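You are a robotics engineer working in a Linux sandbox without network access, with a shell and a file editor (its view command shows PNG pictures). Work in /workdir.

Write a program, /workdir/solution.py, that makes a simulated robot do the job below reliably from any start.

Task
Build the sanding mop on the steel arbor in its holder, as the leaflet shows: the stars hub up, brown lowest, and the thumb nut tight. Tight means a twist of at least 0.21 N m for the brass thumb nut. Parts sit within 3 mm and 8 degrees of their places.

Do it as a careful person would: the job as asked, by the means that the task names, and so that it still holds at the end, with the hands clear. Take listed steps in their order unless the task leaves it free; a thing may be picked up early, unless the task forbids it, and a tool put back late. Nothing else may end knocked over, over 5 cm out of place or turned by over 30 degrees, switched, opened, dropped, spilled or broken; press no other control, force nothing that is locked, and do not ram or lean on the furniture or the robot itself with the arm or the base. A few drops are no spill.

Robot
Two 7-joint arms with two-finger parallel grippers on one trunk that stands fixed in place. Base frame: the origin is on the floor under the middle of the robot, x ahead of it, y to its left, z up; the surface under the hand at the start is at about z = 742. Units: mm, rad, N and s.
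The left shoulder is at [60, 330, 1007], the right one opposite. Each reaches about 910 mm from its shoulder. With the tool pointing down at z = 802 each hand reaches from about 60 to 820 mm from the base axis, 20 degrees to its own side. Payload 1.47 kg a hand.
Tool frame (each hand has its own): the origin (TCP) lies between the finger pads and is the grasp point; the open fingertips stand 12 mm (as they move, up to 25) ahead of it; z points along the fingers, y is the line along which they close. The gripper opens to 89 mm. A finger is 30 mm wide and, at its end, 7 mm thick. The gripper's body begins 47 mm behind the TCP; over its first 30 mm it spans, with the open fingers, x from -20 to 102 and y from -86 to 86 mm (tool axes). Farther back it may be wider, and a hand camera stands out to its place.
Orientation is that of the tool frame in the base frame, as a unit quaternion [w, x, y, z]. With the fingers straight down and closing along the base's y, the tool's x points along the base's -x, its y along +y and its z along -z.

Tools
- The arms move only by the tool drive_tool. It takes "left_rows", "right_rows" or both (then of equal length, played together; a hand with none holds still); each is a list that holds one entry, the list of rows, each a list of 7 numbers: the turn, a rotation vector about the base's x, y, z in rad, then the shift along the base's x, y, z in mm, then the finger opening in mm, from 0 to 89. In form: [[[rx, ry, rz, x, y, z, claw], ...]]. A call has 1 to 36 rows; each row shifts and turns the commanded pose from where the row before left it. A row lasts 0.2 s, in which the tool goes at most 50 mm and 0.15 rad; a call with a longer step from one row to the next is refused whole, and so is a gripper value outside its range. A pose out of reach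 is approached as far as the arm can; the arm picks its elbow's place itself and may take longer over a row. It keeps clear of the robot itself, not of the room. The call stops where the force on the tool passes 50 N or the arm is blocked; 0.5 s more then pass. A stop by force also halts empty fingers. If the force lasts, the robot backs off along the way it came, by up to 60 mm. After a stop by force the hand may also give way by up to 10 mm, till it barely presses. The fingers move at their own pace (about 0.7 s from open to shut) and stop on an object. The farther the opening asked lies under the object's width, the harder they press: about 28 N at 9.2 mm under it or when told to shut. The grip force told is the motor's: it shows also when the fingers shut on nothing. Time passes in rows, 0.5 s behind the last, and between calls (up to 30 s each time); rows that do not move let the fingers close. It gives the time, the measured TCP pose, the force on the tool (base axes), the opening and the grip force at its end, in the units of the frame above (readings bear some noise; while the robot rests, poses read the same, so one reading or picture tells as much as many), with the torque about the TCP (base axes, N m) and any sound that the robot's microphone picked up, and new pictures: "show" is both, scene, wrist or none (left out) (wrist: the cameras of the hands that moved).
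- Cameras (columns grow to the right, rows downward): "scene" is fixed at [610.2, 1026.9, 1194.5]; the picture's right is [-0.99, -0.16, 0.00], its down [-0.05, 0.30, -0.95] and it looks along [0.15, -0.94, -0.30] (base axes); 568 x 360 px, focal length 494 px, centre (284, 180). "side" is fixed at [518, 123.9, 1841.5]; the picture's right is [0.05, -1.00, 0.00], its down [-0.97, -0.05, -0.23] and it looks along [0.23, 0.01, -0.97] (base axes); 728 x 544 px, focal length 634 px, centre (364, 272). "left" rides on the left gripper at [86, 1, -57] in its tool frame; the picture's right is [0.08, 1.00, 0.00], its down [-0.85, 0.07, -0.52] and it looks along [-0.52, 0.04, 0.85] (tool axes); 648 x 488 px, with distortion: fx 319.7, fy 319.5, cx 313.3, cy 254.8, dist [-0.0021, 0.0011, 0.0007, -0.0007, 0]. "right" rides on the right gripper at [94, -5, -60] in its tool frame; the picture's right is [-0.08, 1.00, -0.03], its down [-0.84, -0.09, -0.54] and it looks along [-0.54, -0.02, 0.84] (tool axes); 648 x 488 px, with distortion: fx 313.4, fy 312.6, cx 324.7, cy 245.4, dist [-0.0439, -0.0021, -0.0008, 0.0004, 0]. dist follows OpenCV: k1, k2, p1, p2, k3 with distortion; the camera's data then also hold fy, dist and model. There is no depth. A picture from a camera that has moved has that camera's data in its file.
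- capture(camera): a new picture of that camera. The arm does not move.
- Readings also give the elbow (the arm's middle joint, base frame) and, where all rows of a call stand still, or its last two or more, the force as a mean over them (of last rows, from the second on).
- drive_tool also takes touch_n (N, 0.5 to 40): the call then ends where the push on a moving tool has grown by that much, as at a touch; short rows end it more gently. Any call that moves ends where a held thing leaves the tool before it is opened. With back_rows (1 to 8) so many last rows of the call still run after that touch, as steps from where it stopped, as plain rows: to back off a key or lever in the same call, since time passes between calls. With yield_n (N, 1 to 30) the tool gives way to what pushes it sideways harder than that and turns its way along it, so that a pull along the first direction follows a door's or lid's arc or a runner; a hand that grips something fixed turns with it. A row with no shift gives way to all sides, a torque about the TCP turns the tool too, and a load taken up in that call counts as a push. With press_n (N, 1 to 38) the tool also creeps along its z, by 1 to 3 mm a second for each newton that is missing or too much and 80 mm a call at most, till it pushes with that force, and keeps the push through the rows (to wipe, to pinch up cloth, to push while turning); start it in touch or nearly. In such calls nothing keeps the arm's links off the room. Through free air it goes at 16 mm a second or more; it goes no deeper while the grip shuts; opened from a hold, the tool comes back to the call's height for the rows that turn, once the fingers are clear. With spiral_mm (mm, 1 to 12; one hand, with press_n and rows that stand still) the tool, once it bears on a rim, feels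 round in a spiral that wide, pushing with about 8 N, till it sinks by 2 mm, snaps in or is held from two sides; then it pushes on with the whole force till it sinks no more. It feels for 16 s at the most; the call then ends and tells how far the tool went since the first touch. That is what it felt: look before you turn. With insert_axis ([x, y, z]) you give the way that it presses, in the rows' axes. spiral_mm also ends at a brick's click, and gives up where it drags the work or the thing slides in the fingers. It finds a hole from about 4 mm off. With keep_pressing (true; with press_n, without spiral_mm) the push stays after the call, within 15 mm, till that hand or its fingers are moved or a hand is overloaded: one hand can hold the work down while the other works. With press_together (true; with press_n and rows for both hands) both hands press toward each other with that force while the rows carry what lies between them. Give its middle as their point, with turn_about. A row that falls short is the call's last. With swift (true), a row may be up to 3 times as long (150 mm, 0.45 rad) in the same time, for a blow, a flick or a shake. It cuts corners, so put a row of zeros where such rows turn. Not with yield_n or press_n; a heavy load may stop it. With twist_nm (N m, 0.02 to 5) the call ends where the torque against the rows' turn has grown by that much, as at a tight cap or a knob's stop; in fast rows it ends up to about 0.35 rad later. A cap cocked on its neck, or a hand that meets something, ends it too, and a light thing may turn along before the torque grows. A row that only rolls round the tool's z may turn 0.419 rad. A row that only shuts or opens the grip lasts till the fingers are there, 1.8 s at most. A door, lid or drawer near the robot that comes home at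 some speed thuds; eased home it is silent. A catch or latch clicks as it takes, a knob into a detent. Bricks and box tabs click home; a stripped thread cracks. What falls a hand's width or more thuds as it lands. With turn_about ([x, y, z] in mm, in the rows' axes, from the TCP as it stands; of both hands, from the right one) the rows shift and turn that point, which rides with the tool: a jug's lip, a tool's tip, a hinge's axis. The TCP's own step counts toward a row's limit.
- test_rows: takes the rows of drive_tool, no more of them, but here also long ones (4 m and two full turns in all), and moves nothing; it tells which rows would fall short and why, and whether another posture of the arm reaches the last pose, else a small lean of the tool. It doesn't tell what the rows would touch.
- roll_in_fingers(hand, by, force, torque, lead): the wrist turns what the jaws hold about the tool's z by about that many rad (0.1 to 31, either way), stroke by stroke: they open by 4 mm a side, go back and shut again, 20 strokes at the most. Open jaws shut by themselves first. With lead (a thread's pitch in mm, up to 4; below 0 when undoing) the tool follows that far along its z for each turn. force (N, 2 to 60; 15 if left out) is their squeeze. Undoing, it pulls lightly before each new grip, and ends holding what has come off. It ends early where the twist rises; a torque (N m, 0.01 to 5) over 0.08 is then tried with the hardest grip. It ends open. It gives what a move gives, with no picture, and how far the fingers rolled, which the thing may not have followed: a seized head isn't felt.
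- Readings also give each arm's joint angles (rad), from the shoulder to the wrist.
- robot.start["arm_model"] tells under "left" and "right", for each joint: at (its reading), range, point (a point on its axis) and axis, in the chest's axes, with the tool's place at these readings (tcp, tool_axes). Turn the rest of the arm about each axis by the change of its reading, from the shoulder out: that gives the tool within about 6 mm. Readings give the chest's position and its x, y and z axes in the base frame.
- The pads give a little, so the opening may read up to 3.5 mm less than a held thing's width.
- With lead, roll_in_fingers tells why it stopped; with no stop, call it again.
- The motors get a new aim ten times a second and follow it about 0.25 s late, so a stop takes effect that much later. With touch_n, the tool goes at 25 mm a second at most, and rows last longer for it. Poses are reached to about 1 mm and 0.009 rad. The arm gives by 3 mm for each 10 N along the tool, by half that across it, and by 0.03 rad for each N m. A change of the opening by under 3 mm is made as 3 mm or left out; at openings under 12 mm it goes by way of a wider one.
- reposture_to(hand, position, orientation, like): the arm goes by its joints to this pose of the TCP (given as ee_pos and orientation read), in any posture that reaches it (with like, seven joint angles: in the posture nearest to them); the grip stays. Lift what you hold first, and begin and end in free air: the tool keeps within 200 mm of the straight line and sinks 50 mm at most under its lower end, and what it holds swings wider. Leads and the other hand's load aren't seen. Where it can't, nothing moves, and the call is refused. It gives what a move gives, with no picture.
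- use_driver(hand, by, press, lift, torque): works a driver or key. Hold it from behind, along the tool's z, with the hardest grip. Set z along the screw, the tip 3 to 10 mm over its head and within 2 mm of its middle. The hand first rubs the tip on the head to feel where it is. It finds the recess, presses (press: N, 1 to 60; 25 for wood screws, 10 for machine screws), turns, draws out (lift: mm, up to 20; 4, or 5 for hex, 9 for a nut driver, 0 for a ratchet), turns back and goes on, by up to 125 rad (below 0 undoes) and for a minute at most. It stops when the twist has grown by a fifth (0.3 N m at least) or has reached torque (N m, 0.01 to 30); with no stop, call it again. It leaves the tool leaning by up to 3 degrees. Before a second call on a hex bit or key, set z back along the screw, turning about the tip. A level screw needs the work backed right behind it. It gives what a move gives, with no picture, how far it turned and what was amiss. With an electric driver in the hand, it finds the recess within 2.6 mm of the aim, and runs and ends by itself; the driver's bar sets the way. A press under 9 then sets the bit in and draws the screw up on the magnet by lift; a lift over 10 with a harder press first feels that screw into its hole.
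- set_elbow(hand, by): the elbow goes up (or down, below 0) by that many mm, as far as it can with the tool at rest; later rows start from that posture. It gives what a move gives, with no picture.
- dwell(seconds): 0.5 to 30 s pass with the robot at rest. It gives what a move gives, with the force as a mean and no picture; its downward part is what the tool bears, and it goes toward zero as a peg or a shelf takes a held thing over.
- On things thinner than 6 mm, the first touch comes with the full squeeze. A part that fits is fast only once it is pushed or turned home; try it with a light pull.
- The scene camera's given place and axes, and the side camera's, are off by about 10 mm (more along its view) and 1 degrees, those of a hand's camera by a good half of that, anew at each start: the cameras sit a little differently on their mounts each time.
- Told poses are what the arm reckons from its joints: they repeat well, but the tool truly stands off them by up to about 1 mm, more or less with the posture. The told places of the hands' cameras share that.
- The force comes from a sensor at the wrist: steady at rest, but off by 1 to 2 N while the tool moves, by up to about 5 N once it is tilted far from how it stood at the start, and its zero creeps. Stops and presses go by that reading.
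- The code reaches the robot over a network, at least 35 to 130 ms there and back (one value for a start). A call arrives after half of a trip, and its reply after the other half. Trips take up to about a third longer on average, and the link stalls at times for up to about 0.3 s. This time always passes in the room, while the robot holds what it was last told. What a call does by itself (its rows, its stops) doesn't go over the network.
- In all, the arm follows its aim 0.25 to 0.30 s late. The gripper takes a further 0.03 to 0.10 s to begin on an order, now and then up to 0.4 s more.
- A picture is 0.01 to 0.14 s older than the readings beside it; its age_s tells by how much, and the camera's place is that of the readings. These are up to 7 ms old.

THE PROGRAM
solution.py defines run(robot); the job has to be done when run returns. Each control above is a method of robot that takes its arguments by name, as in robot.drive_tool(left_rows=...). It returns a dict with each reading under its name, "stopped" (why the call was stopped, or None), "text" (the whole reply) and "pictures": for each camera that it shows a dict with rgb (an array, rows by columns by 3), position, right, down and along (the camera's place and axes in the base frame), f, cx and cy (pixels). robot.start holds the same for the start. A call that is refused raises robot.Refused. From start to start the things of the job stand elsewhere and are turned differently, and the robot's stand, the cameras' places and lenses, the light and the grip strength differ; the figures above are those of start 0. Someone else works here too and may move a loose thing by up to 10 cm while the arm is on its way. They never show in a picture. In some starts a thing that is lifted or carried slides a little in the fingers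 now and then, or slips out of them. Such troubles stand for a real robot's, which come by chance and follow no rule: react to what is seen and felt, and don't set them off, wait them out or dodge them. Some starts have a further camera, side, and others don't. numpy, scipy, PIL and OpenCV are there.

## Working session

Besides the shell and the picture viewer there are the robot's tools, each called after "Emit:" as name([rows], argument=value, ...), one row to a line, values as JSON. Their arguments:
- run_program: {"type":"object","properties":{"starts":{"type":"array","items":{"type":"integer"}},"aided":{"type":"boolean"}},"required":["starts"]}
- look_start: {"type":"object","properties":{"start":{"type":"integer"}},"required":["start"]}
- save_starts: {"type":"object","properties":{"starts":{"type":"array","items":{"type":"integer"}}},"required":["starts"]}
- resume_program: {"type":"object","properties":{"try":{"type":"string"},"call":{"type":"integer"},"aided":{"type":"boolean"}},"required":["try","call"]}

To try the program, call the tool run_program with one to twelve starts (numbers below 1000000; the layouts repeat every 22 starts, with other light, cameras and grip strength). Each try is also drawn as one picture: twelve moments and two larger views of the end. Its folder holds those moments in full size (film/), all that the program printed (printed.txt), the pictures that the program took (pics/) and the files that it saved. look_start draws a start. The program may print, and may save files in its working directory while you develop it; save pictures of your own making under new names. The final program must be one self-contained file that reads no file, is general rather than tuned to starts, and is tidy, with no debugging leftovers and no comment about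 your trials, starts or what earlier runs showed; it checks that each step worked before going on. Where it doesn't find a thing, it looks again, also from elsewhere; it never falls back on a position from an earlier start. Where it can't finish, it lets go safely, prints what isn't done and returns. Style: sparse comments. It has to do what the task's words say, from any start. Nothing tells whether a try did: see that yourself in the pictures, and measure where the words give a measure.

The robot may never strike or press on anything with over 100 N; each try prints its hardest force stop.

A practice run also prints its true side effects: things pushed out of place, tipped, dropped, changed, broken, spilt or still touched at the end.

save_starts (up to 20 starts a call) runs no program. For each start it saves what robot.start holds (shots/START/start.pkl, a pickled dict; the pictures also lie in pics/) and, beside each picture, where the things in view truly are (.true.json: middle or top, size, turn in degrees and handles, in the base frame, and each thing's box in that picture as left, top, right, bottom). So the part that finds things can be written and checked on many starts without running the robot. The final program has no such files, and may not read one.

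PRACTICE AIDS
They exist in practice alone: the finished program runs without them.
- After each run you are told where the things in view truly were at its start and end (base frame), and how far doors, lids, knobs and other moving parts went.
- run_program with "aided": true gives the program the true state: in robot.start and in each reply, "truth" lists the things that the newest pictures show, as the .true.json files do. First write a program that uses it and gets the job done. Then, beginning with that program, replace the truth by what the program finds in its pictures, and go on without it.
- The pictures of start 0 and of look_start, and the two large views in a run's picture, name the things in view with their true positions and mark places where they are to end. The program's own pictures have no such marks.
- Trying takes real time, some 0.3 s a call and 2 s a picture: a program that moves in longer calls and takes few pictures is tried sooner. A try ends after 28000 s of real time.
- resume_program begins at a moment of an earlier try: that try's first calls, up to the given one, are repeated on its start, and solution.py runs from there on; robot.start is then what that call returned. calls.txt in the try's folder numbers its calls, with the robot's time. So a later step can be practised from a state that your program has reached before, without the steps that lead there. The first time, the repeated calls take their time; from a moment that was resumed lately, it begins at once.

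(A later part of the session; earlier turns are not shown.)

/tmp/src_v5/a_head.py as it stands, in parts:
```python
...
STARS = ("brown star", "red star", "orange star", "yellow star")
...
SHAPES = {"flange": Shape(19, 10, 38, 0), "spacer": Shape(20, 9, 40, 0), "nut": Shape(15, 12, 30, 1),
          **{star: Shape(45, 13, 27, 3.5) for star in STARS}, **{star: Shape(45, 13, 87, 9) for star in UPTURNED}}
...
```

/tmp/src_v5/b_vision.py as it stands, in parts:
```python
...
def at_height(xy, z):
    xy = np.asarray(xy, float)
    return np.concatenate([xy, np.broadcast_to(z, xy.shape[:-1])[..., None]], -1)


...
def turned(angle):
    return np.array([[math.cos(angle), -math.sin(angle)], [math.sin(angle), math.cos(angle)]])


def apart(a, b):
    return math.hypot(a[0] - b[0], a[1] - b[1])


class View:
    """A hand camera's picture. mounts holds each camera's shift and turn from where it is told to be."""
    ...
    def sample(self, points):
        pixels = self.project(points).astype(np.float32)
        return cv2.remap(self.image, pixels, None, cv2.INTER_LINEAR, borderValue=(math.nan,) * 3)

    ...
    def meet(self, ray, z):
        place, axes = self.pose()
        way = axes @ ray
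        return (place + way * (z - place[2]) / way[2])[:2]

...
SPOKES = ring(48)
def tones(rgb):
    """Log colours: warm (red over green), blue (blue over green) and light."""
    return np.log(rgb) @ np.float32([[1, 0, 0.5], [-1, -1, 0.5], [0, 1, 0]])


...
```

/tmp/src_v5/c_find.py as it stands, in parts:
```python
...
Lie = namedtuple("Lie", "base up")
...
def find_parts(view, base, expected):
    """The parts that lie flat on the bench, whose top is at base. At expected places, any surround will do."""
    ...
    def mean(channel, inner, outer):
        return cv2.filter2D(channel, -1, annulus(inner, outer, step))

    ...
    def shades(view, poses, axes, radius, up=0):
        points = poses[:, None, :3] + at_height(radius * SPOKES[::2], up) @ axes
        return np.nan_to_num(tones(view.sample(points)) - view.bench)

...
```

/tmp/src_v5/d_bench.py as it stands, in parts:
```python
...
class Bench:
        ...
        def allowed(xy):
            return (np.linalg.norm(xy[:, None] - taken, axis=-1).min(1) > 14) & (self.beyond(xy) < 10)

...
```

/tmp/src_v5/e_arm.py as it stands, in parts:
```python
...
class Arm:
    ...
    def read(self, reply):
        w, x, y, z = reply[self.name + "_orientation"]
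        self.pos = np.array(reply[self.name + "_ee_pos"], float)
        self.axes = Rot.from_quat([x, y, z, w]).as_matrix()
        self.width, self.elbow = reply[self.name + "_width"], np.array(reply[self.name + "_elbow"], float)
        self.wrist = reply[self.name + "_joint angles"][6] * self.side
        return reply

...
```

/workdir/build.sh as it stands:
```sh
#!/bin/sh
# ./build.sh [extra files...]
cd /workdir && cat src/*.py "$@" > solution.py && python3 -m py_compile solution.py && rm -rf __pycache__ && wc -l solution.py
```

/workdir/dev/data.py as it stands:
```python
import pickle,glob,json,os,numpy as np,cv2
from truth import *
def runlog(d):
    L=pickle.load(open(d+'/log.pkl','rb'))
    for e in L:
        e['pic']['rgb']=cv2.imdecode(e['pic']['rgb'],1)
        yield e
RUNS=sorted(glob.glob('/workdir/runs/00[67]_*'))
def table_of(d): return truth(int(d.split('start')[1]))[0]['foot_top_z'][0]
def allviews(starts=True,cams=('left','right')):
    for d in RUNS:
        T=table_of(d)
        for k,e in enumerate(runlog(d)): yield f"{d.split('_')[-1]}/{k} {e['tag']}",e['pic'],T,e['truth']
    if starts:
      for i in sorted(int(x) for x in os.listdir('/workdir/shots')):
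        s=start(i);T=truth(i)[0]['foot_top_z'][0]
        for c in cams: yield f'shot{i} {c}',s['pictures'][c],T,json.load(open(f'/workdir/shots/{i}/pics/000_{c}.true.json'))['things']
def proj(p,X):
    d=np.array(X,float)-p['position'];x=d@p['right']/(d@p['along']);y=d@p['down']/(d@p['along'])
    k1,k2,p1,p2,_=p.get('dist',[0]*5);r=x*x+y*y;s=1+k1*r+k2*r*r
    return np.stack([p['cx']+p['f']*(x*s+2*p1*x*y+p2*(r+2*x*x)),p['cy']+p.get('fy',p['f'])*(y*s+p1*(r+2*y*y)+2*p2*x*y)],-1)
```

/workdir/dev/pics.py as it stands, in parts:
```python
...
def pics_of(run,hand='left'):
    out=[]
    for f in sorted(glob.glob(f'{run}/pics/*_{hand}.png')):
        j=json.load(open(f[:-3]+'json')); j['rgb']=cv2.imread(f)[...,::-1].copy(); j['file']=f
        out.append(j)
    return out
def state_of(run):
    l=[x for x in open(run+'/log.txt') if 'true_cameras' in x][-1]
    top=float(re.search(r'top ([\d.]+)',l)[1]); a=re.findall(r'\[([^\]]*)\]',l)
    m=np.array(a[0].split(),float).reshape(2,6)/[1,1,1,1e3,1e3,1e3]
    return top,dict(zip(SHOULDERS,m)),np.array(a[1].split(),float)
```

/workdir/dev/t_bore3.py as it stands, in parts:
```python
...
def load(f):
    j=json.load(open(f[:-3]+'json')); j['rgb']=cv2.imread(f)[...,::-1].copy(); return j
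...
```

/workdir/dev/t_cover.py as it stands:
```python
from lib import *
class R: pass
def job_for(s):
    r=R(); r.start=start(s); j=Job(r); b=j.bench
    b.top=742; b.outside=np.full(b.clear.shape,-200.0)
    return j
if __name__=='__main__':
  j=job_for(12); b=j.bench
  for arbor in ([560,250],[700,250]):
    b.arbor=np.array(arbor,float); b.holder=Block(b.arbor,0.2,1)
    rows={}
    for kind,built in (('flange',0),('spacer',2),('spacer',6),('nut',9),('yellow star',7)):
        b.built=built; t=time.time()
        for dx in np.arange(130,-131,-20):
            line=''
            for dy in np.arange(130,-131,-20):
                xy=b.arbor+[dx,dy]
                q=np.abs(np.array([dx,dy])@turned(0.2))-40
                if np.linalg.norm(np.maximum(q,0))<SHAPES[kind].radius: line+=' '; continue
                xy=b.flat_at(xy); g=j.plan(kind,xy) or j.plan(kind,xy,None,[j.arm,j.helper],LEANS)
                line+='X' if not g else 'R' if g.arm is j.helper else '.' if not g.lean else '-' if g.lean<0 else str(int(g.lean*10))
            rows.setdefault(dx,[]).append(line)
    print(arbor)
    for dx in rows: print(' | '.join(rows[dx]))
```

```bash
cd /workdir && ./build.sh && md5sum solution.py && grep -n -v -E "note|true_cameras" runs/035_start4040/log.txt | sed -n 30,200p | cut -c1-230
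```

```text
1237 solution.py
a93e7b46c6161cb75f5b4e5012221576  solution.py
36: #10 l 21.1 d [ 52.4  99.8 -86.7] c 89  -> [632.2, 308.1, 945.8] F [-0.1, -0.6, -0.1] w 88.7 0.1 j7 2.1 ex 214 el 28 
37: #11 capture left
39: #12 l 24.9 d [-0. -0.  0.] c 89  -> [631.9, 307.9, 946.8] F [0.0, 0.2, 0.0] w 88.7 0.1 j7 0.2 ex 216 el 54 
40: #13 l 28.3 d [-0. -0.  0.] c 89  -> [631.4, 307.7, 946.4] F [0.1, -0.1, 0.0] w 88.7 0.1 j7 -1.7 ex 223 el 96 
41: #14 capture left
43: #15 l 29.8 d [0 0 0] c 0 {'hand': 'left', 'by': 250} -> [631.7, 307.9, 946.4] F [-0.1, 0.1, 0.1] w 88.7 0.0 j7 -1.8 ex 218 el 61 
44: #16 l 33.2 d [ 0.2  0.2 -0.4] c 89  -> [631.7, 307.5, 946.9] F [0.2, -0.5, 0.9] w 88.7 0.2 j7 0.1 ex 213 el 30 
45: #17 capture left
55:> make_room (wall 26)
56:> fit 0 (wall 26)
57: > take flange (wall 26)
58:  > pick <flange [600.13 410.27] n6> G(left r1.20 l0.00 s0 room26.0) (wall 26)
59:   #18 l 37.0 d [0.  0.  4.5] c 89  -> [631.2, 307.9, 950.8] F [0.0, 0.0, 0.1] w 88.7 0.1 j7 0.1 ex 213 el 29 
60:   #19 l 39.6 d [-31.4 102.4  -0. ] c 52  -> [600.1, 410.4, 951.4] F [-0.1, -0.2, 0.4] w 51.9 0.0 j7 1.2 ex 185 el 8 
61:   #20 capture left
63:   #21 l 42.1 d [   0.1   -0.2 -133.3] c 52  -> [600.2, 410.2, 818.2] F [-0.1, 0.0, 0.5] w 51.9 0.0 j7 1.3 ex 228 el 16 
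64:   #22 capture left
67:   > seize G(left r1.20 l0.00 s0 room26.0) Lie([600.9 409.7 747.2] [0. 0. 1.]) 2 (wall 33)
68:    #23 l 44.8 d [  0.7  -0.4 -44.7] c 52 {'touch_n': 5} -> [601.3, 410.4, 772.8] F [0.0, 0.1, 0.1] w 51.9 0.0 j7 1.3 ex 248 el 18 
69:      T metal flange [687.0, 439.0, 751.0] tilt 0 [746.0, 756.0]
70:    #24 l 45.8 d [0. 0. 0.] c 28  -> [601.2, 410.6, 772.7] F [0.1, 0.0, 0.3] w 28.1 0.0 j7 1.3 ex 248 el 18 
71:    #25 l 46.8 d [0. 0. 0.] c 52  -> [601.2, 410.6, 772.8] F [0.0, 0.1, 0.2] w 51.9 0.1 j7 1.3 ex 248 el 18 
72:    !! seize Again the fingers didn't get a true hold of the flange
73:> fit 0 (wall 35)
74: > take flange (wall 35)
75:  > retrieve flange [600.87 409.75] (wall 35)
76:   #26 l 49.0 d [  0.    0.  177.3] c 52  -> [601.0, 410.5, 950.2] F [0.0, 0.2, -0.4] w 51.9 0.0 j7 1.2 ex 186 el 9 
77:   #27 l 51.0 d [-43.8  66.4  97. ] c 89  -> [557.4, 476.7, 1048.1] F [0.3, -0.1, 0.0] w 88.7 0.1 j7 2.1 ex 181 el -13 
78:   #28 capture left
80:   #29 l 55.1 d [122.7 -55.4  -0.4] c 89  -> [680.0, 421.6, 1047.8] F [0.0, -0.1, 0.1] w 88.7 0.0 j7 0.1 ex 193 el 18 
81:   #30 capture left
83:   #31 l 59.4 d [-101.5  -88.6   -0.2] c 89  -> [578.2, 332.8, 1047.2] F [0.2, -0.1, 0.2] w 88.7 0.1 j7 -2.0 ex 179 el 45 
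84:   #32 capture left
87:  > pick <flange [687.27 440.48] n3> G(left r0.00 l0.00 s0 room18.3) (wall 45)
88:   #33 l 63.7 d [108.9 107.6 -97.8] c 52  -> [687.3, 440.7, 950.6] F [0.0, -0.3, 0.3] w 51.9 0.0 j7 0.1 ex 264 el 19 
89:   #34 capture left
91:   #35 l 66.2 d [  -0.2    0.1 -133.5] c 52  -> [687.7, 441.4, 816.4] F [0.3, -0.2, 0.3] w 51.9 0.1 j7 0.1 ex 288 el 20 
92:   #36 capture left
95:   > seize G(left r0.00 l0.00 s0 room18.3) Lie([687.3 440.3 745.8] [0. 0. 1.]) 2 (wall 50)
96:    #37 l 68.9 d [ -0.   -0.7 -44.6] c 52 {'touch_n': 5} -> [687.5, 440.4, 771.1] F [-0.4, -0.2, 0.3] w 51.9 0.1 j7 0.1 ex 299 el 22 
97:    #38 l 69.9 d [0. 0. 0.] c 28  -> [687.3, 440.3, 770.9] F [0.0, 0.0, 0.1] w 38.0 18.4 j7 0.1 ex 298 el 21 
98:    #39 capture left
99:   = offset_in_hand flange 25.08 -> [-0.4   0.02] 
100: > thread 0 (wall 53)
101:  #40 l 72.2 d [  0.    0.  177.5] c 28  -> [687.1, 439.5, 948.5] F [-0.2, -0.2, -0.9] w 38.0 17.9 j7 0.1 ex 264 el 15 
102:    T metal flange [687.0, 438.0, 929.0] tilt 1 [923.0, 934.0]
103:  #41 l 73.6 d [ -58.9 -128.1    0.1] c 28  -> [628.2, 312.6, 948.3] F [0.2, 0.2, -0.4] w 38.0 18.1 j7 0.1 ex 210 el 23 
104:    T metal flange [628.0, 312.0, 929.0] tilt 1 [923.0, 934.0]
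105:   #42 capture left
106:  = offset_in_hand flange 25.08 -> [-0.66  0.17] 
107:  #43 l 74.9 d [  0.7  -0.3 -15.7] c 28 {'touch_n': 4} -> [628.9, 311.4, 933.4] F [-0.1, -0.1, 0.1] w 38.0 18.6 j7 0.1 ex 213 el 24 
108:    T metal flange [629.0, 310.0, 913.0] tilt 1 [908.0, 919.0]
109:  #44 l 77.9 d [  0.1   0.2 -17.2] c 28 {'touch_n': 3} -> [629.2, 311.4, 916.6] F [0.2, -0.2, -0.1] w 38.0 18.3 j7 0.1 ex 217 el 24 
110:    T metal flange [629.0, 311.0, 897.0] tilt 0 [892.0, 902.0]
111:  #45 l 81.3 d [  0.    0.  -55.4] c 28 {'touch_n': 6} -> [629.5, 311.5, 860.9] F [0.0, 0.0, -0.2] w 38.0 18.2 j7 0.1 ex 234 el 28 
112:    T metal flange [629.0, 311.0, 841.0] tilt 1 [836.0, 846.0]
113:  #46 l 82.3 d [0. 0. 0.] c 62  -> [629.5, 311.6, 860.8] F [0.0, 0.0, 0.0] w 62.1 0.0 j7 0.1 ex 234 el 28 
114:    T metal flange [629.0, 310.0, 794.0] tilt 1 [789.0, 800.0]
115:    T steel arbor [628.0, 310.0, 827.0] tilt 1 [751.0, 903.0]
116: > sees_on_arbor flange 43 (wall 65)
117:  #47 l 83.7 d [ 0.  0. 88.] c 62  -> [629.0, 311.5, 948.4] F [0.0, 0.1, -0.4] w 62.1 0.1 j7 0.1 ex 210 el 22 
118:    T metal flange [629.0, 310.0, 794.0] tilt 0 [789.0, 799.0]
119:  #48 capture left
120: = sees_on_arbor -> True 
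121:> fit 1 (wall 66)
122: > take brown star (wall 66)
123:  > pick <brown star [584.89  47.07] n7> G(left r0.00 l0.00 s0 room36.3) (wall 66)
124:   #49 l 85.9 d [ -44.3 -264.5    0.2] c 41  -> [584.3, 46.9, 948.7] F [0.1, -0.4, 0.0] w 41.2 0.1 j7 0.1 ex 233 el 42 
125:   #50 capture left
127:   #51 l 88.3 d [   0.3   -0.3 -133. ] c 41  -> [584.5, 47.1, 815.7] F [-0.5, 0.2, 0.7] w 41.2 0.1 j7 0.2 ex 267 el 52 
128:   #52 capture left
131:   > seize G(left r0.00 l0.00 s0 room36.3) Lie([585.6  46.5 745.7] [0. 0. 1.]) 2 (wall 70)
132:    #53 l 90.9 d [  0.8  -0.4 -39.8] c 41 {'touch_n': 5} -> [585.4, 46.8, 776.0] F [-0.1, -0.1, 0.0] w 41.2 0.0 j7 0.2 ex 281 el 55 
133:    #54 l 92.1 d [0. 0. 0.] c 17  -> [585.4, 46.8, 776.0] F [-0.2, 0.0, 0.1] w 26.7 17.4 j7 0.2 ex 281 el 55 
134:      T brown sanding star [586.0, 46.0, 753.0] tilt 0 [746.0, 759.0]
135:    #55 capture left
136:   = offset_in_hand brown star 30.30 -> [-0.91 -0.16] 
137: > thread 1 (wall 73)
138:  #56 l 94.2 d [  0.    0.  172.7] c 17  -> [585.0, 47.3, 948.7] F [0.0, -0.1, -0.4] w 26.7 18.5 j7 0.1 ex 233 el 40 
139:    T brown sanding star [585.0, 46.0, 925.0] tilt 0 [919.0, 932.0]
140:  #57 l 96.2 d [ 43.1 265.   -0. ] c 17  -> [628.6, 311.7, 948.7] F [-0.1, -0.8, -0.3] w 26.7 18.2 j7 0.1 ex 209 el 23 
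141:    T brown sanding star [629.0, 311.0, 926.0] tilt 0 [919.0, 932.0]
142:   #58 capture left
143:  = offset_in_hand brown star 30.30 -> [-0.71  0.21] 
144:  #59 l 97.3 d [  0.6   0.  -10.7] c 17 {'touch_n': 4} -> [629.3, 312.8, 937.9] F [0.0, 0.0, -0.2] w 26.7 17.9 j7 0.1 ex 212 el 23 
145:    T brown sanding star [630.0, 312.0, 914.0] tilt 0 [908.0, 921.0]
146:  #60 l 100.2 d [ -0.1  -0.4 -17. ] c 17 {'touch_n': 3} -> [629.3, 312.5, 920.8] F [-0.1, -0.1, 0.1] w 26.7 17.6 j7 0.1 ex 216 el 24 
147:    T brown sanding star [630.0, 311.0, 898.0] tilt 0 [891.0, 904.0]
148:  #61 l 104.0 d [  0.    0.  -60.2] c 17 {'touch_n': 6} -> [629.4, 312.1, 860.7] F [0.2, 0.0, -0.1] w 26.7 17.9 j7 0.1 ex 234 el 27 
149:    T brown sanding star [630.0, 311.0, 837.0] tilt 0 [831.0, 844.0]
150:    T steel arbor [630.0, 311.0, 827.0] tilt 1 [751.0, 903.0]
151:  #62 l 105.2 d [0. 0. 0.] c 51  -> [629.3, 312.2, 860.3] F [-0.1, -0.1, 0.5] w 51.3 0.1 j7 0.1 ex 234 el 27 
152:    T brown sanding star [629.0, 310.0, 806.0] tilt 0 [799.0, 812.0]
153: > sees_on_arbor brown star 53 (wall 86)
154:  #63 l 106.6 d [ 0.   0.  88.2] c 51  -> [629.2, 312.1, 948.4] F [0.0, 0.1, -0.5] w 50.8 0.0 j7 0.1 ex 210 el 22 
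155:  #64 capture left
156: = sees_on_arbor -> True 
157:> fit 2 (wall 87)
158: > take spacer (wall 87)
159:  > pick <spacer [731.43 367.12] n13> G(left r0.48 l0.00 s0 room32.8) (wall 87)
160:   #65 l 108.1 d [102.2  55.    0.1] c 54  -> [732.0, 367.0, 948.2] F [1.0, 0.1, 0.1] w 53.9 0.0 j7 0.5 ex 307 el 10 
161:   #66 capture left
163:   #67 l 110.5 d [  -0.3    0.1 -132.8] c 54  -> [732.0, 367.3, 815.0] F [-0.2, 0.1, 0.2] w 53.9 0.1 j7 0.5 ex 316 el 18 
164:   #68 capture left
167:   > seize G(left r0.48 l0.00 s0 room32.8) Lie([731.  367.  746.1] [0. 0. 1.]) 2 (wall 91)
168:    #69 l 113.2 d [ -0.6  -0.2 -43.5] c 54 {'touch_n': 5} -> [730.8, 367.0, 772.3] F [-0.3, -0.1, 0.3] w 53.9 0.1 j7 0.6 ex 325 el 18 
169:    #70 l 114.6 d [0. 0. 0.] c 30  -> [731.0, 367.1, 772.5] F [-0.1, -0.2, 0.0] w 39.1 17.2 j7 0.6 ex 325 el 18 
170:    #71 capture left
171:   = offset_in_hand spacer 26.40 -> [-0.56 -0.01] 
172: > thread 2 (wall 94)
173:  #72 l 117.7 d [  0.    0.  176.9] c 30  -> [731.1, 367.4, 947.7] F [0.0, 0.2, 0.0] w 39.1 17.7 j7 0.5 ex 305 el 10 
174:    T wooden spacer [731.0, 367.0, 926.0] tilt 1 [921.0, 931.0]
175:  #73 l 119.8 d [-102.6  -55.3    0.6] c 30  -> [628.3, 312.0, 949.8] F [0.0, 0.0, -0.1] w 39.1 17.1 j7 0.1 ex 210 el 22 
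176:    T wooden spacer [629.0, 311.0, 928.0] tilt 0 [923.0, 932.0]
177:   #74 capture left
178:  = offset_in_hand spacer 26.40 -> [-0.35  0.07] 
179:  #75 l 121.1 d [  0.4  -0.1 -14.9] c 30 {'touch_n': 4} -> [628.5, 311.8, 934.3] F [-0.1, 0.0, 0.1] w 39.1 17.4 j7 0.1 ex 212 el 22 
180:    T wooden spacer [629.0, 311.0, 912.0] tilt 1 [908.0, 917.0]
181:  #76 l 124.1 d [  0.1   0.  -16.9] c 30 {'touch_n': 3} -> [628.7, 311.6, 916.8] F [-0.1, 0.0, -0.1] w 39.1 17.1 j7 0.1 ex 217 el 23 
182:    T wooden spacer [629.0, 311.0, 895.0] tilt 0 [891.0, 900.0]
183:  #77 l 127.7 d [  0.    0.  -56.1] c 30 {'touch_n': 6} -> [629.0, 311.8, 862.2] F [-0.1, -0.2, 0.2] w 39.1 17.3 j7 0.1 ex 233 el 30 
184:    T wooden spacer [629.0, 311.0, 840.0] tilt 0 [836.0, 845.0]
185:  #78 l 128.7 d [0. 0. 0.] c 64  -> [629.1, 312.0, 862.0] F [0.0, -0.1, 0.0] w 63.5 0.0 j7 0.1 ex 232 el 28 
186:    T wooden spacer [629.0, 310.0, 817.0] tilt 0 [812.0, 821.0]
187: > sees_on_arbor spacer 66 (wall 112)
188:  #79 l 130.1 d [ 0.   0.  87.4] c 64  -> [628.5, 312.2, 948.6] F [0.0, -0.1, -0.3] w 63.5 0.0 j7 0.1 ex 209 el 23 
189:  #80 capture left
190: = sees_on_arbor -> True 
191:> finish (wall 113)
192: #81 l 132.2 d [-195.7  113.3  151.1] c 64  -> [433.0, 424.8, 1099.5] F [0.1, -0.2, -0.3] w 63.5 0.0 j7 -0.0 ex 26 el -13 
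193:END (wall 114)
```

```bash
cd /workdir && cat > solution.py <<'E'
def run(robot):
    def tell(tag, r):
        print(tag, r["time_s"], r["left_ee_pos"], r["left_force"], r["left_width"], r["stopped"],
              [(t["centre"], t.get("tilt")) for t in r.get("truth") or [] if "spacer" in t["name"]])
    tell("start", robot.start)
    tell("cap", robot.capture(camera="left"))
    for c in (30, 54):
        tell("jaws", robot.drive_tool(left_rows=[[[0, 0, 0, 0, 0, 0, c]]], show="wrist"))
    tell("up", robot.drive_tool(left_rows=[[[0, 0, 0, 0, 0, 25, 54]] * 4], show="wrist"))
E
```

```text
(no output)
```

Emit:
resume_program(try="034_start4040", call=55, aided=true)

```text
start 4040: the program crashed; ended at 92 s after 1 calls; force stops 0; side effects: mop disc1 is still touched; picture: runs/036_start4040/film.png
truly, at the start (base frame, mm): metal flange middle [601.0, 408.0, 751.0], turned 10.0 degrees; brown sanding star middle [585.0, 46.0, 753.0], turned -149.0 degrees; wooden spacer middle [657.0, 141.0, 751.0], turned 140.0 degrees; red sanding star middle [793.0, 557.0, 753.0], turned -157.0 degrees; wooden spacer middle [731.0, 366.0, 751.0], turned 131.0 degrees; orange sanding star middle [488.0, 258.0, 753.0], turned 63.0 degrees; wooden spacer middle [493.0, 481.0, 751.0], turned -141.0 degrees; yellow sanding star middle [530.0, 572.0, 753.0], turned -127.0 degrees; metal flange middle [478.0, 395.0, 751.0], turned -61.0 degrees; brass thumb nut middle [483.0, 164.0, 752.0], turned -43.0 degrees; steel arbor middle [629.0, 310.0, 827.0], turned -95.0 degrees
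truly, at the end (base frame, mm): metal flange middle [629.0, 311.0, 794.0], turned -71.0 degrees; brown sanding star middle [629.0, 311.0, 806.0], turned -122.0 degrees; wooden spacer middle [657.0, 141.0, 751.0], turned 140.0 degrees; red sanding star middle [793.0, 557.0, 753.0], turned -157.0 degrees; wooden spacer middle [726.0, 316.0, 756.0], turned 132.0 degrees; orange sanding star middle [488.0, 258.0, 753.0], turned 63.0 degrees; wooden spacer middle [493.0, 481.0, 751.0], turned -141.0 degrees; yellow sanding star middle [530.0, 572.0, 753.0], turned -127.0 degrees; metal flange middle [478.0, 395.0, 751.0], turned -61.0 degrees; brass thumb nut middle [483.0, 164.0, 752.0], turned -43.0 degrees; steel arbor middle [629.0, 310.0, 827.0], turned -94.0 degrees; sanding mop leaflet middle [920.0, 170.0, 879.0], turned -91.0 degrees
start 91.6 [733.4, 367.4, 775.8] [1.0, 0.9, 4.7] 54.8 None [([657.0, 141.0, 751.0], 0), ([725.0, 316.0, 756.0], 18), ([493.0, 481.0, 751.0], 0)]
Traceback (most recent call last):
  File "solution.py", line 6, in run
    tell("cap", robot.capture(camera="left"))
    ~~~~^^^^^^^^^^^^^^^^^^^^^^^^^^^^^^^^^^^^^
  File "solution.py", line 3, in tell
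    print(tag, r["time_s"], r["left_ee_pos"], r["left_force"], r["left_width"], r["stopped"],
               ~^^^^^^^^^^
KeyError: 'time_s'
```

```bash
cd /workdir && ./build.sh && md5sum solution.py; ls runs | tail -2; ls runs/036*/pics
```

```text
1237 solution.py
a93e7b46c6161cb75f5b4e5012221576  solution.py
035_start4040
036_start4040
071_left.json
071_left.png
```

```bash
cd /workdir && ls shots | tr '\n' ' '; python - <<'E'
import json,glob,numpy as np,pickle
for s in ('0','22'):
    seen={}
    for f in glob.glob(f'shots/{s}/**/*.true.json',recursive=True):
        j=json.load(open(f)); j=j if isinstance(j,list) else j.get('things',j)
        for t in j: seen[(t['name'],tuple(t['centre']))]=t
    print('start',s)
    for (n,c),t in seen.items():
        c=np.array(c); print(' ',n,c,*[f"{np.linalg.norm(c-sh):.0f}/{np.linalg.norm((c-sh)[:2]):.0f}" for sh in (np.array([60,330,1007]),np.array([60,-330,1007]))])
E
```

```text
0 1 10 107 11 110 12 129 13 132 14 15 154 16 17 18 19 2 20 21 22 220000 23 24 25 26 27 28 29 3 30 31 32 33 34 35 36 37 38 39 4 40 41 42 43 44 45 5 500016 56 58 6 63 66 7 8 80 85 88 9 start 0
  metal flange [638. -21. 747.] 724/676 705/655
  brown sanding star [837. -68. 748.] 911/873 860/820
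  wooden spacer [709. 101. 746.] 736/688 822/779
  red sanding star [1032.  336.  748.] 1006/972 1206/1178
  wooden spacer [652. 192. 746.] 662/608 831/789
  orange sanding star [1017.  147.  748.] 1008/974 1100/1069
  wooden spacer [688. 273. 746.] 682/631 909/871
  yellow sanding star [882. 254. 748.] 865/826 1041/1008
  metal flange [ 793. -230.  747.] 958/922 784/740
  brass thumb nut [880.   1. 748.] 921/884 921/884
start 22
  metal flange [650. -91. 750.] 769/725 686/637
  brown sanding star [ 849. -138.  751.] 952/917 851/812
  wooden spacer [721.  31. 749.] 770/725 796/753
  red sanding star [1044.  267.  751.] 1019/986 1179/1151
  wooden spacer [664. 122. 749.] 689/639 797/754
  orange sanding star [1029.   78.  751.] 1033/1001 1082/1051
  wooden spacer [700. 203. 749.] 702/652 872/833
  yellow sanding star [894. 184. 751.] 885/847 1013/980
  metal flange [ 805. -300.  750.] 1009/976 789/746
  brass thumb nut [892. -69. 751.] 958/923 909/872
```

View /workdir/start0/pics/000_side.png

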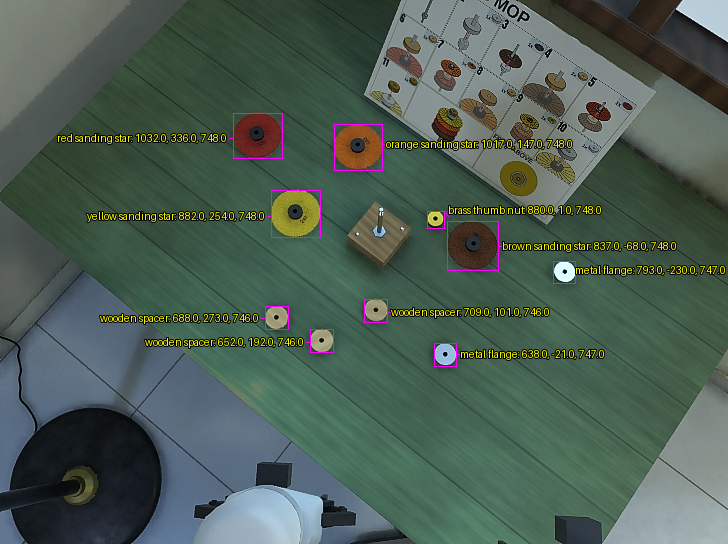

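```bash
cd /workdir && cat dev/lib.py dev/ed.py dev/t_fall2.py dev/drop2.py; grep -l "> retrieve" runs/*/log.txt | tr '\n' ' '; grep -h "= fallen" runs/*/log.txt | awk '{print $4}' | sort | uniq -c
```

```text
import sys,time,glob; sys.path.insert(0,'/workdir/dev')
from data import *
from mont import mont
exec(''.join(open(f).read() for f in sorted(glob.glob('/workdir/src/*.py'))))
np.set_printoptions(precision=2,suppress=True,linewidth=200)
KIND={'metal':'flange','wooden':'spacer','brass':'nut','brown':'brown star','red':'red star','orange':'orange star','yellow':'yellow star'}
def kind_of(t): return KIND.get(t['name'].split()[0])
def zero(): return {'left':np.zeros(6),'right':np.zeros(6)}
def crop(v,pic,xy,z,text,half=50,size=160):
    c=v.project(at_height(xy,z)); r=max(12,int(half/v.grain(xy,z)))
    im=cv2.getRectSubPix(pic['rgb'],(2*r,2*r),(float(c[0]),float(c[1])))[::-1,::-1,::-1]
    im=cv2.resize(im,(size,size),interpolation=cv2.INTER_CUBIC)
    for i,l in enumerate(text.split('\n')): cv2.putText(im,l,(2,11+12*i),0,0.38,(255,0,255),1)
    return im
def sub(path, old, new):
    path = "/workdir/src/" + path
    s = open(path).read()
    assert s.count(old) == 1, (path, old, s.count(old))
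    open(path, "w").write(s.replace(old, new))
def between(path, first, after, new):
    path = "/workdir/src/" + path
    s = open(path).read()
    a = s.index(first); b = s.index(after, a)
    open(path, "w").write(s[:a] + new + s[b:])
from t_cover import *
j=job_for(12); b=j.bench
for arbor in ([575,300],[680,250]):
  b.arbor=np.array(arbor,float); b.holder=Block(b.arbor,0.1,1)
  def sh(g): return 'X' if not g else f'{g.arm.name[0]}{g.roll:.1f}/{g.lean:.2f}'
  for kind,built,r,z,tilt in (('brown star',1,76,24,.55),('yellow star',7,76,24,.55),('flange',0,26,41,.08),('spacer',2,35,56.5,0),('spacer',6,35,100.5,0),('flange',8,35,122.5,0),('nut',9,35,122.5,0)):
    b.built=built; out=[]
    for d in ring(8):
        rr=r if r<50 else 36+40/np.abs(d).max()
        lie=Lie(at_height(b.arbor+rr*d@turned(.1).T,b.top+z+6),at_height(d@turned(.1).T*math.sin(tilt),math.cos(tilt)))
        out.append(sh(j.plan(kind,lie,None,[j.arm,j.helper],LEANS)))
    print(arbor,kind,built,out)

# ---- practice: let each part fall once on its way to the arbor ----
_rng = np.random.default_rng()
_thread = Job.thread; _dropped = set()
def _thread_drop(self, index):
    if index in _dropped: return _thread(self, index)
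    _dropped.add(index)
    a, kind = self.arm, ORDER[index]
    rng = np.random.default_rng(int(abs(self.robot.start["left_ee_pos"][0]) * 10) + index)
    k, n = round(rng.uniform(2, 9), 1), round(rng.uniform(0, 6.28), 1)
    self.travel(a, self.bench.arbor + k * turned(n)[:, 0])
    a.jaws(SHAPES[kind].width + 12); self.hold = None; self.astray = kind, a.pos[:2]
    self.robot.dwell(seconds=2)
    seen = {}
    for cam in self.robot.start["pictures"]:
        if cam != "right":
            for t in self.robot.capture(camera=cam)["truth"]: seen[(t["name"], tuple(t["centre"]))] = t
    _log("DROP", index, kind, f"row {k}/{n}", [(np.round(np.array(t["centre"]) - at_height(self.bench.arbor, self.bench.top)).tolist(), t["tilt"]) for t in seen.values() if kind.split()[0] in t["name"]])
    raise Again("dropped")
Job.thread = _thread_drop
Job.tighten = lambda self: None
runs/014_start1/log.txt runs/014_start11/log.txt runs/014_start12/log.txt runs/014_start13/log.txt runs/014_start16/log.txt runs/014_start17/log.txt runs/014_start3/log.txt runs/014_start4/log.txt runs/015_start1015/log.txt runs/015_start1030/log.txt runs/020_start2009/log.txt runs/020_start2011/log.txt runs/020_start2014/log.txt runs/020_start2017/log.txt runs/020_start2023/log.txt runs/022_start2993/log.txt runs/022_start2996/log.txt runs/022_start2997/log.txt runs/022_start3003/log.txt runs/022_start3005/log.txt runs/023_start13/log.txt runs/023_start14/log.txt runs/023_start16/log.txt runs/023_start3/log.txt runs/025_start10/log.txt runs/025_start13/log.txt runs/025_start14/log.txt runs/025_start3/log.txt runs/025_start5/log.txt runs/025_start8/log.txt runs/031_start13/log.txt runs/031_start8/log.txt runs/032_start12/log.txt runs/032_start16/log.txt runs/035_start4040/log.txt      26 brown
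     13 flange
      2 nut
     20 orange
     12 red
      7 spacer
     11 yellow
```

```bash
cd /workdir && grep -n "def find_fallen" src/*.py; grep -h -B12 "= fallen \[.,.,.\] spacer" runs/025_start*/log.txt | cut -c1-170 | head -30; ls runs/025_start10/pics | head -30 | tr '\n' ' '; cat runs/025_start10/pics/005_left.json | tr -d ' \n'; echo; cat dev/mont.py | head -12
```

```text
src/c_find.py:137:def find_fallen(views, kind, colour, low, high, allowed):
 > take spacer (wall 426)
  > retrieve spacer [580.2 275.2] (wall 426)
   #350 l 616.2 d [-23.3  71.8  96.8] c 89  -> [554.7, 351.6, 1043.8] F [-0.1, -0.4, 0.0] w 88.8 0.1 j7 2.1 ex 158 el -19 
   #351 capture left
   = note . -> {ye[626, 137] sp[429, 428] nu[472, 212] fl[799, 105]} 
   #352 l 620.4 d [105.1 -84.5  -0.5] c 89  -> [660.2, 266.7, 1043.3] F [0.1, -0.5, -0.4] w 88.8 0.0 j7 0.0 ex 174 el -1 
   #353 capture left
   = note . -> {or[447, 86] ye[626, 137] fl[799, 106] sp[640, 197] nu[472, 212] sp[429, 427]} 
   #354 l 624.6 d [-120.5  -60.4   -0.3] c 89  -> [539.2, 206.1, 1042.7] F [-0.2, -0.3, -1.0] w 88.8 0.1 j7 -2.1 ex 160 el 17 
   #355 capture left
   = note . -> {or[446, 87] ye[626, 138] fl[799, 106] nu[472, 213] sp[641, 198] sp[429, 428]} 
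   = true_cameras -> None top 742.59 [ 0.89  3.65  7.87 -2.11 -3.37  3.21  0.    0.    0.    0.    0.    0.  ] arbor [577.62 279.36] wood -0.11
   = fallen [.,.,.] spacer [580.2 275.2] [<spacer [429.2  427.77] n18>] -> Lie([640.1 196.8 746.6] [0.04 0.05 1.  ]) 
--
 > take spacer (wall 572)
  > retrieve spacer [580.1 274.7] (wall 572)
   #438 l 753.9 d [-23.1  71.4  97. ] c 89  -> [554.8, 350.5, 1042.8] F [0.7, -0.4, 0.3] w 88.8 0.0 j7 2.1 ex 160 el -14 
   #439 capture left
   = note . -> {nu[472, 212] fl[800, 105] sp[580, 135]} 
   #440 l 758.0 d [104.9 -84.3  -0.2] c 89  -> [659.5, 266.6, 1043.2] F [0.5, -0.6, -0.2] w 88.8 0.1 j7 0.0 ex 174 el 5 
   #441 capture left
   = note . -> {ye[628, 138] fl[799, 106] nu[472, 213] sp[578, 138]} 
   #442 l 762.0 d [-120.3  -60.5   -0.3] c 89  -> [540.0, 205.9, 1043.5] F [0.8, 0.1, -0.1] w 88.8 0.1 j7 -2.1 ex 161 el 21 
   #443 capture left
   = note . -> {ye[628, 138] sp[580, 138] fl[799, 106] nu[472, 212]} 
   = true_cameras -> None top 742.41 [ 0.96  3.52  8.   -2.27 -3.49  3.12  0.    0.    0.    0.    0.    0.  ] arbor [577.62 279.36] wood -0.17
   = fallen [.,.,.] spacer [580.1 274.7] [] -> Lie([580.3 138.6 747.7] [-0.15  0.02  0.99]) 
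--
   = look_down -> . 
   > look_down left 600 -0.50 (wall 168)
000_left.json 000_left.png 000_right.json 000_right.png 000_scene.json 000_scene.png 000_side.json 000_side.png 006_left.json 006_left.png 008_left.json 008_left.png 011_left.json 011_left.png 015_left.json 015_left.png 019_left.json 019_left.png 021_left.json 021_left.png 024_left.json 024_left.png 026_left.json 026_left.png 030_left.json 030_left.png 036_scene.json 036_scene.png 037_left.json 037_left.png 
import sys,cv2,numpy as np
def mont(ims,out,cols=3,scale=1.0):
    ims=[cv2.resize(i,None,fx=scale,fy=scale,interpolation=cv2.INTER_CUBIC if scale>1 else cv2.INTER_AREA) for i in ims]
    H=max(i.shape[0] for i in ims);W=max(i.shape[1] for i in ims)
    ims=[cv2.copyMakeBorder(i,0,H-i.shape[0],0,W-i.shape[1],0) for i in ims]
    while len(ims)%cols: ims.append(np.zeros_like(ims[0]))
    cv2.imwrite(out,np.vstack([np.hstack(ims[k:k+cols]) for k in range(0,len(ims),cols)]))
if __name__=='__main__':
    out,cols,scale=sys.argv[1],int(sys.argv[2]),float(sys.argv[3])
    ims=[]
    for f in sys.argv[4:]:
        im=cv2.imread(f)cat: runs/025_start10/pics/005_left.json: No such file or directory
```

```bash
cd /workdir/dev && python - <<'E'
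from ed import *
s=open('/workdir/src/c_find.py').read()
a=s.index('def find_fallen(')
new='''def shades(view, points):
    return np.nan_to_num(tones(view.sample(points)) - view.bench)


def likeness(shade, colour):
    return 1 / (1 + (((shade - colour) / [0.25, 0.35, 1.2]) ** 2).sum(-1) ** 2)


def sharpness(one, other):
    return np.tanh(4 * np.linalg.norm((one - other) * [1, 0.7, 0.5], axis=-1))


def home_in(low, high, scatter, valid, score):
    """The best pose between two corners, and its score, by sampling ever closer round the best ones."""
    random = np.random.default_rng(0)
    poses = random.uniform(low, high, (20000, len(low)))
    for spread in np.geomspace(7, 0.3, 14):
        poses = poses[valid(poses)]
        scores = score(poses, 1 + 0.4 * spread)
        best = poses[np.argsort(-scores)[:round(40 + 25 * spread ** 2)]]
        poses = np.concatenate([best, *random.normal(best, spread * np.array(scatter), (12, *best.shape))])
    return best[0], scores.max()


def find_fallen(views, kind, colour, low, high, allowed):
    """How a part lies, at any height or tilt between two corners, or None."""
    shape = SHAPES[kind]

    def circles(poses, radii, up=0):
        axes = Rot.from_rotvec(at_height(poses[:, 3:], 0)).as_matrix().transpose(0, 2, 1)
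        return [poses[:, None, :3] + at_height(radius * SPOKES[::2], up) @ axes for radius in radii]

    def valid(poses):
        return allowed(poses[:, :2]) & (poses[:, 2] > low[2] - 4) & (np.hypot(*poses[:, 3:].T) < 0.95)

    def score(poses, blur):
        rings, total = circles(poses, (2, 0.55 * shape.radius, shape.radius - blur, shape.radius + blur)), 0
        for view in views:
            core, face, rim, outside = (shades(view, points) for points in rings)
            total += ((likeness(face, colour) * (0.2 + sharpness(face, core))).mean(1)
                      * (likeness(rim, colour) * (0.1 + sharpness(rim, outside))).mean(1))
        return total / len(views)

    pose, merit = home_in([*low, -0.4, -0.4], [*high, 0.4, 0.4], [1, 1, 2, 0.05, 0.05], valid, score)
    if merit < 0.3:
        return None
    up, hub = Rot.from_rotvec(at_height(pose[3:], 0)).as_matrix()[:, 2], circles(pose[None], [11], 11)[0]
    if kind in STARS and max(likeness(shades(view, hub), colour).mean() for view in views) > 0.35:
        up = -up
    return Lie(pose[:3] - up * ((shape.foot if kind in STARS else shape.height) - 1.8), up)


def find_standing(views, kind, colour, low, high, allowed):
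    """The place and the axis of a small part that stands on its edge on the bench, by its outline; or None."""
    shape = SHAPES[kind]

    def score(poses, blur):
        middle = at_height(poses[:, None, :2], low[2] + shape.radius)
        axis = at_height(np.stack([np.cos(poses[:, 2:]), np.sin(poses[:, 2:])], -1), 0)
        spokes = at_height(SPOKES[::2, :1] * axis[..., 1::-1] * [-1, 1], SPOKES[::2, 1])
        total = 0
        for view in views:
            out = np.cross(np.cross(axis, spokes), middle - view.pose()[0])
            out *= np.sign((out * spokes).sum(-1, keepdims=True)) / np.linalg.norm(out, axis=-1, keepdims=True)
            line = middle + shape.radius * spokes + shape.height / 2 * np.sign(out @ axis.transpose(0, 2, 1)) * axis
            inside, outside = shades(view, line - blur * out), shades(view, line + blur * out)
            total += (likeness(inside, colour) * sharpness(inside, outside)).mean(1) ** 2
        return total / len(views)

    pose, merit = home_in([*low[:2], 0], [*high[:2], math.pi], [1, 1, 0.08], lambda poses: allowed(poses[:, :2]), score)
    return pose[:2], turned(pose[2])[:, 0], merit


'''
print(repr(s[-60:]))
open('/workdir/src/c_find.py','w').write(s[:a]+new)
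E
cat > t_stand.py <<'E'
from pics import *
from multiprocessing import Pool
def colours(ps,m,top):
    c={}
    for p in ps:
        v=View(p,'left',m)
        for s in find_parts(v,top,[]): c.setdefault(s.kind,[]).append(s.rim.inside-v.bench)
    return {k:np.median(x,0) for k,x in c.items()}
def triples(ps,top):
    out=[];i=0
    while i+2<len(ps):
        t=ps[i:i+3]; z=[p['position'][2]-top for p in t]; al=[p['along'][2] for p in t]
        if max(z)-min(z)<5 and 360<z[0]<400 and max(al)<-0.93: out.append(t); i+=3
        else: i+=1
    return out
def one(a):
    run,state=a
    cv2.setNumThreads(1)
    top,m,arbor=state_of(state); ps=pics_of(run); col=colours(ps[1:8],m,top); out=[]
    for t in triples(ps,top)[:6]:
        vs=[View(p,'left',m) for p in t]; near=np.mean([v.meet(np.array([0,0,1.]),top) for v in vs],0)
        for kind in ('spacer','flange','nut'):
            if kind not in col: continue
            t0=time.time()
            xy,ax,merit=find_standing(vs,kind,col[kind],at_height(near-220,top),at_height(near+220,top),lambda xy:np.linalg.norm(xy-arbor,axis=-1)>45)
            out.append((round(float(merit),2),kind,t[0]['file'][14:-9],np.round(xy).tolist(),np.round(ax,2).tolist(),round(apart(xy,arbor)),round(time.time()-t0,1)))
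    return out
if __name__=='__main__':
    for r in one(('/workdir/runs/034_start4040','/workdir/runs/035_start4040')): print(r)
    runs=[f[:-8] for f in sorted(glob.glob('/workdir/runs/0[23]*/log.txt')) if '> retrieve' in open(f).read() and '4040' not in f]
    res=sum(Pool(4).map(one,[(r,r) for r in runs]),[])
    print(len(res))
    for r in sorted(res,reverse=True)[:14]: print(r)
E
nproc; time OMP_NUM_THREADS=1 python t_stand.py
```

```text
'(shape.foot if kind in STARS else shape.height) - 1.8), up)\n'
2
(0.38, 'spacer', '034_start4040/pics/075', [730.0, 327.0], [0.59, 0.81], 103, 2.0)
(0.29, 'flange', '034_start4040/pics/075', [829.0, 196.0], [1.0, -0.01], 232, 2.0)
(0.16, 'nut', '034_start4040/pics/075', [484.0, 168.0], [-0.93, -0.36], 204, 2.0)
(0.35, 'spacer', '034_start4040/pics/099', [730.0, 327.0], [0.6, 0.8], 103, 2.1)
(0.21, 'flange', '034_start4040/pics/099', [730.0, 327.0], [0.61, 0.79], 103, 2.4)
(0.09, 'nut', '034_start4040/pics/099', [507.0, 585.0], [-0.61, 0.79], 298, 2.1)
(0.51, 'spacer', '034_start4040/pics/148', [730.0, 327.0], [0.59, 0.81], 103, 2.1)
(0.28, 'flange', '034_start4040/pics/148', [731.0, 327.0], [0.6, 0.8], 104, 2.1)
(0.12, 'nut', '034_start4040/pics/148', [483.0, 164.0], [-0.92, -0.39], 207, 2.3)
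(0.46, 'spacer', '034_start4040/pics/223', [730.0, 328.0], [0.59, 0.81], 103, 2.2)
(0.24, 'flange', '034_start4040/pics/223', [730.0, 328.0], [0.59, 0.8], 103, 2.0)
(0.13, 'nut', '034_start4040/pics/223', [483.0, 164.0], [0.89, 0.46], 207, 2.1)
(0.46, 'spacer', '034_start4040/pics/294', [730.0, 328.0], [0.58, 0.81], 103, 2.0)
(0.23, 'flange', '034_start4040/pics/294', [828.0, 197.0], [-1.0, 0.06], 230, 1.9)
(0.12, 'nut', '034_start4040/pics/294', [482.0, 165.0], [0.92, 0.39], 207, 1.8)
201
(0.29, 'flange', '025_start10/pics/042', [670.0, 123.0], [-0.9, -0.43], 109, 4.6)
(0.28, 'nut', '025_start13/pics/093', [445.0, 141.0], [0.07, 1.0], 203, 4.1)
(0.28, 'flange', '025_start13/pics/228', [721.0, 289.0], [-0.85, -0.53], 150, 4.1)
(0.28, 'flange', '025_start13/pics/186', [722.0, 289.0], [-0.85, -0.53], 150, 3.7)
(0.28, 'flange', '025_start13/pics/093', [722.0, 289.0], [0.88, 0.48], 150, 4.2)
(0.28, 'flange', '025_start13/pics/043', [721.0, 289.0], [0.84, 0.55], 150, 4.0)
(0.28, 'flange', '023_start3/pics/044', [628.0, 168.0], [-0.45, 0.89], 122, 4.1)
(0.28, 'flange', '022_start3003/pics/090', [703.0, 153.0], [-0.96, 0.29], 161, 4.0)
(0.27, 'nut', '025_start13/pics/043', [453.0, 140.0], [0.39, 0.92], 198, 4.4)
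(0.27, 'nut', '023_start13/pics/091', [445.0, 141.0], [0.03, 1.0], 202, 4.6)
(0.27, 'flange', '025_start10/pics/145', [780.0, 237.0], [-1.0, 0.07], 261, 4.4)
(0.27, 'flange', '023_start13/pics/091', [733.0, 322.0], [-0.9, 0.44], 164, 4.4)
(0.27, 'flange', '023_start13/pics/043', [733.0, 323.0], [-0.9, 0.43], 164, 4.7)
(0.27, 'flange', '020_start2011/pics/036', [765.0, 388.0], [0.92, 0.39], 151, 4.2)
real	4m50.258s
user	8m4.478s
sys	0m47.044s
```

```bash
cd /workdir/dev && cat > t_stand2.py <<'E'
from t_stand import *
import lib
src=open('/workdir/src/c_find.py').read(); src=src[src.index('def find_standing'):]
cases=[('034_start4040',n,'spacer') for n in ('075','099','148')]+[('025_start10','042','flange'),('025_start13','093','nut'),('025_start13','228','flange'),('023_start3','044','flange'),('022_start3003','090','flange'),('023_start13','091','nut'),('020_start2011','036','flange'),('034_start4040','075','flange'),('025_start13','228','spacer'),('025_start10','042','spacer')]
data=[]
for run,n,kind in cases:
    run='/workdir/runs/'+run; top,m,arbor=state_of(run.replace('034','035')); ps=pics_of(run); col=colours(ps[1:8],m,top)
    t=[t for t in triples(ps,top) if n+'_left' in t[0]['file']][0]; vs=[View(p,'left',m) for p in t]
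    near=np.mean([v.meet(np.array([0,0,1.]),top) for v in vs],0); data.append((vs,kind,col[kind],at_height(near-220,top),at_height(near+220,top),arbor))
old='(likeness(inside, colour) * sharpness(inside, outside)).mean(1) ** 2'
for name,reps in {'blur+1':[('blur * out','(blur + 1) * out')],
  'blur+1 lin':[('blur * out','(blur + 1) * out'),(old,old[:-5])],
  'blur+1 lin local':[('blur * out','(blur + 1) * out'),(old,'(likeness(inside, colour) * sharpness(inside, outside) * (1 - sharpness(outside, shades(view, line + (blur + 4) * out)))).mean(1)')]}.items():
    s=src
    for a,b in reps: s=s.replace(a,b)
    exec(s,lib.__dict__)
    print(name,[round(float(lib.find_standing(*d[:5],lambda xy:np.linalg.norm(xy-d[5],axis=-1)>45)[2]),2) for d in data],flush=True)
E
OMP_NUM_THREADS=1 python t_stand2.py
```

```text
blur+1 [0.65, 0.61, 0.73, 0.35, 0.38, 0.39, 0.39, 0.42, 0.38, 0.4, 0.43, 0.35, 0.36]
blur+1 lin [0.8, 0.78, 0.86, 0.53, 0.61, 0.57, 0.58, 0.6, 0.62, 0.57, 0.65, 0.56, 0.55]
blur+1 lin local [0.66, 0.63, 0.66, 0.36, 0.35, 0.42, 0.41, 0.41, 0.35, 0.39, 0.44, 0.38, 0.41]
```

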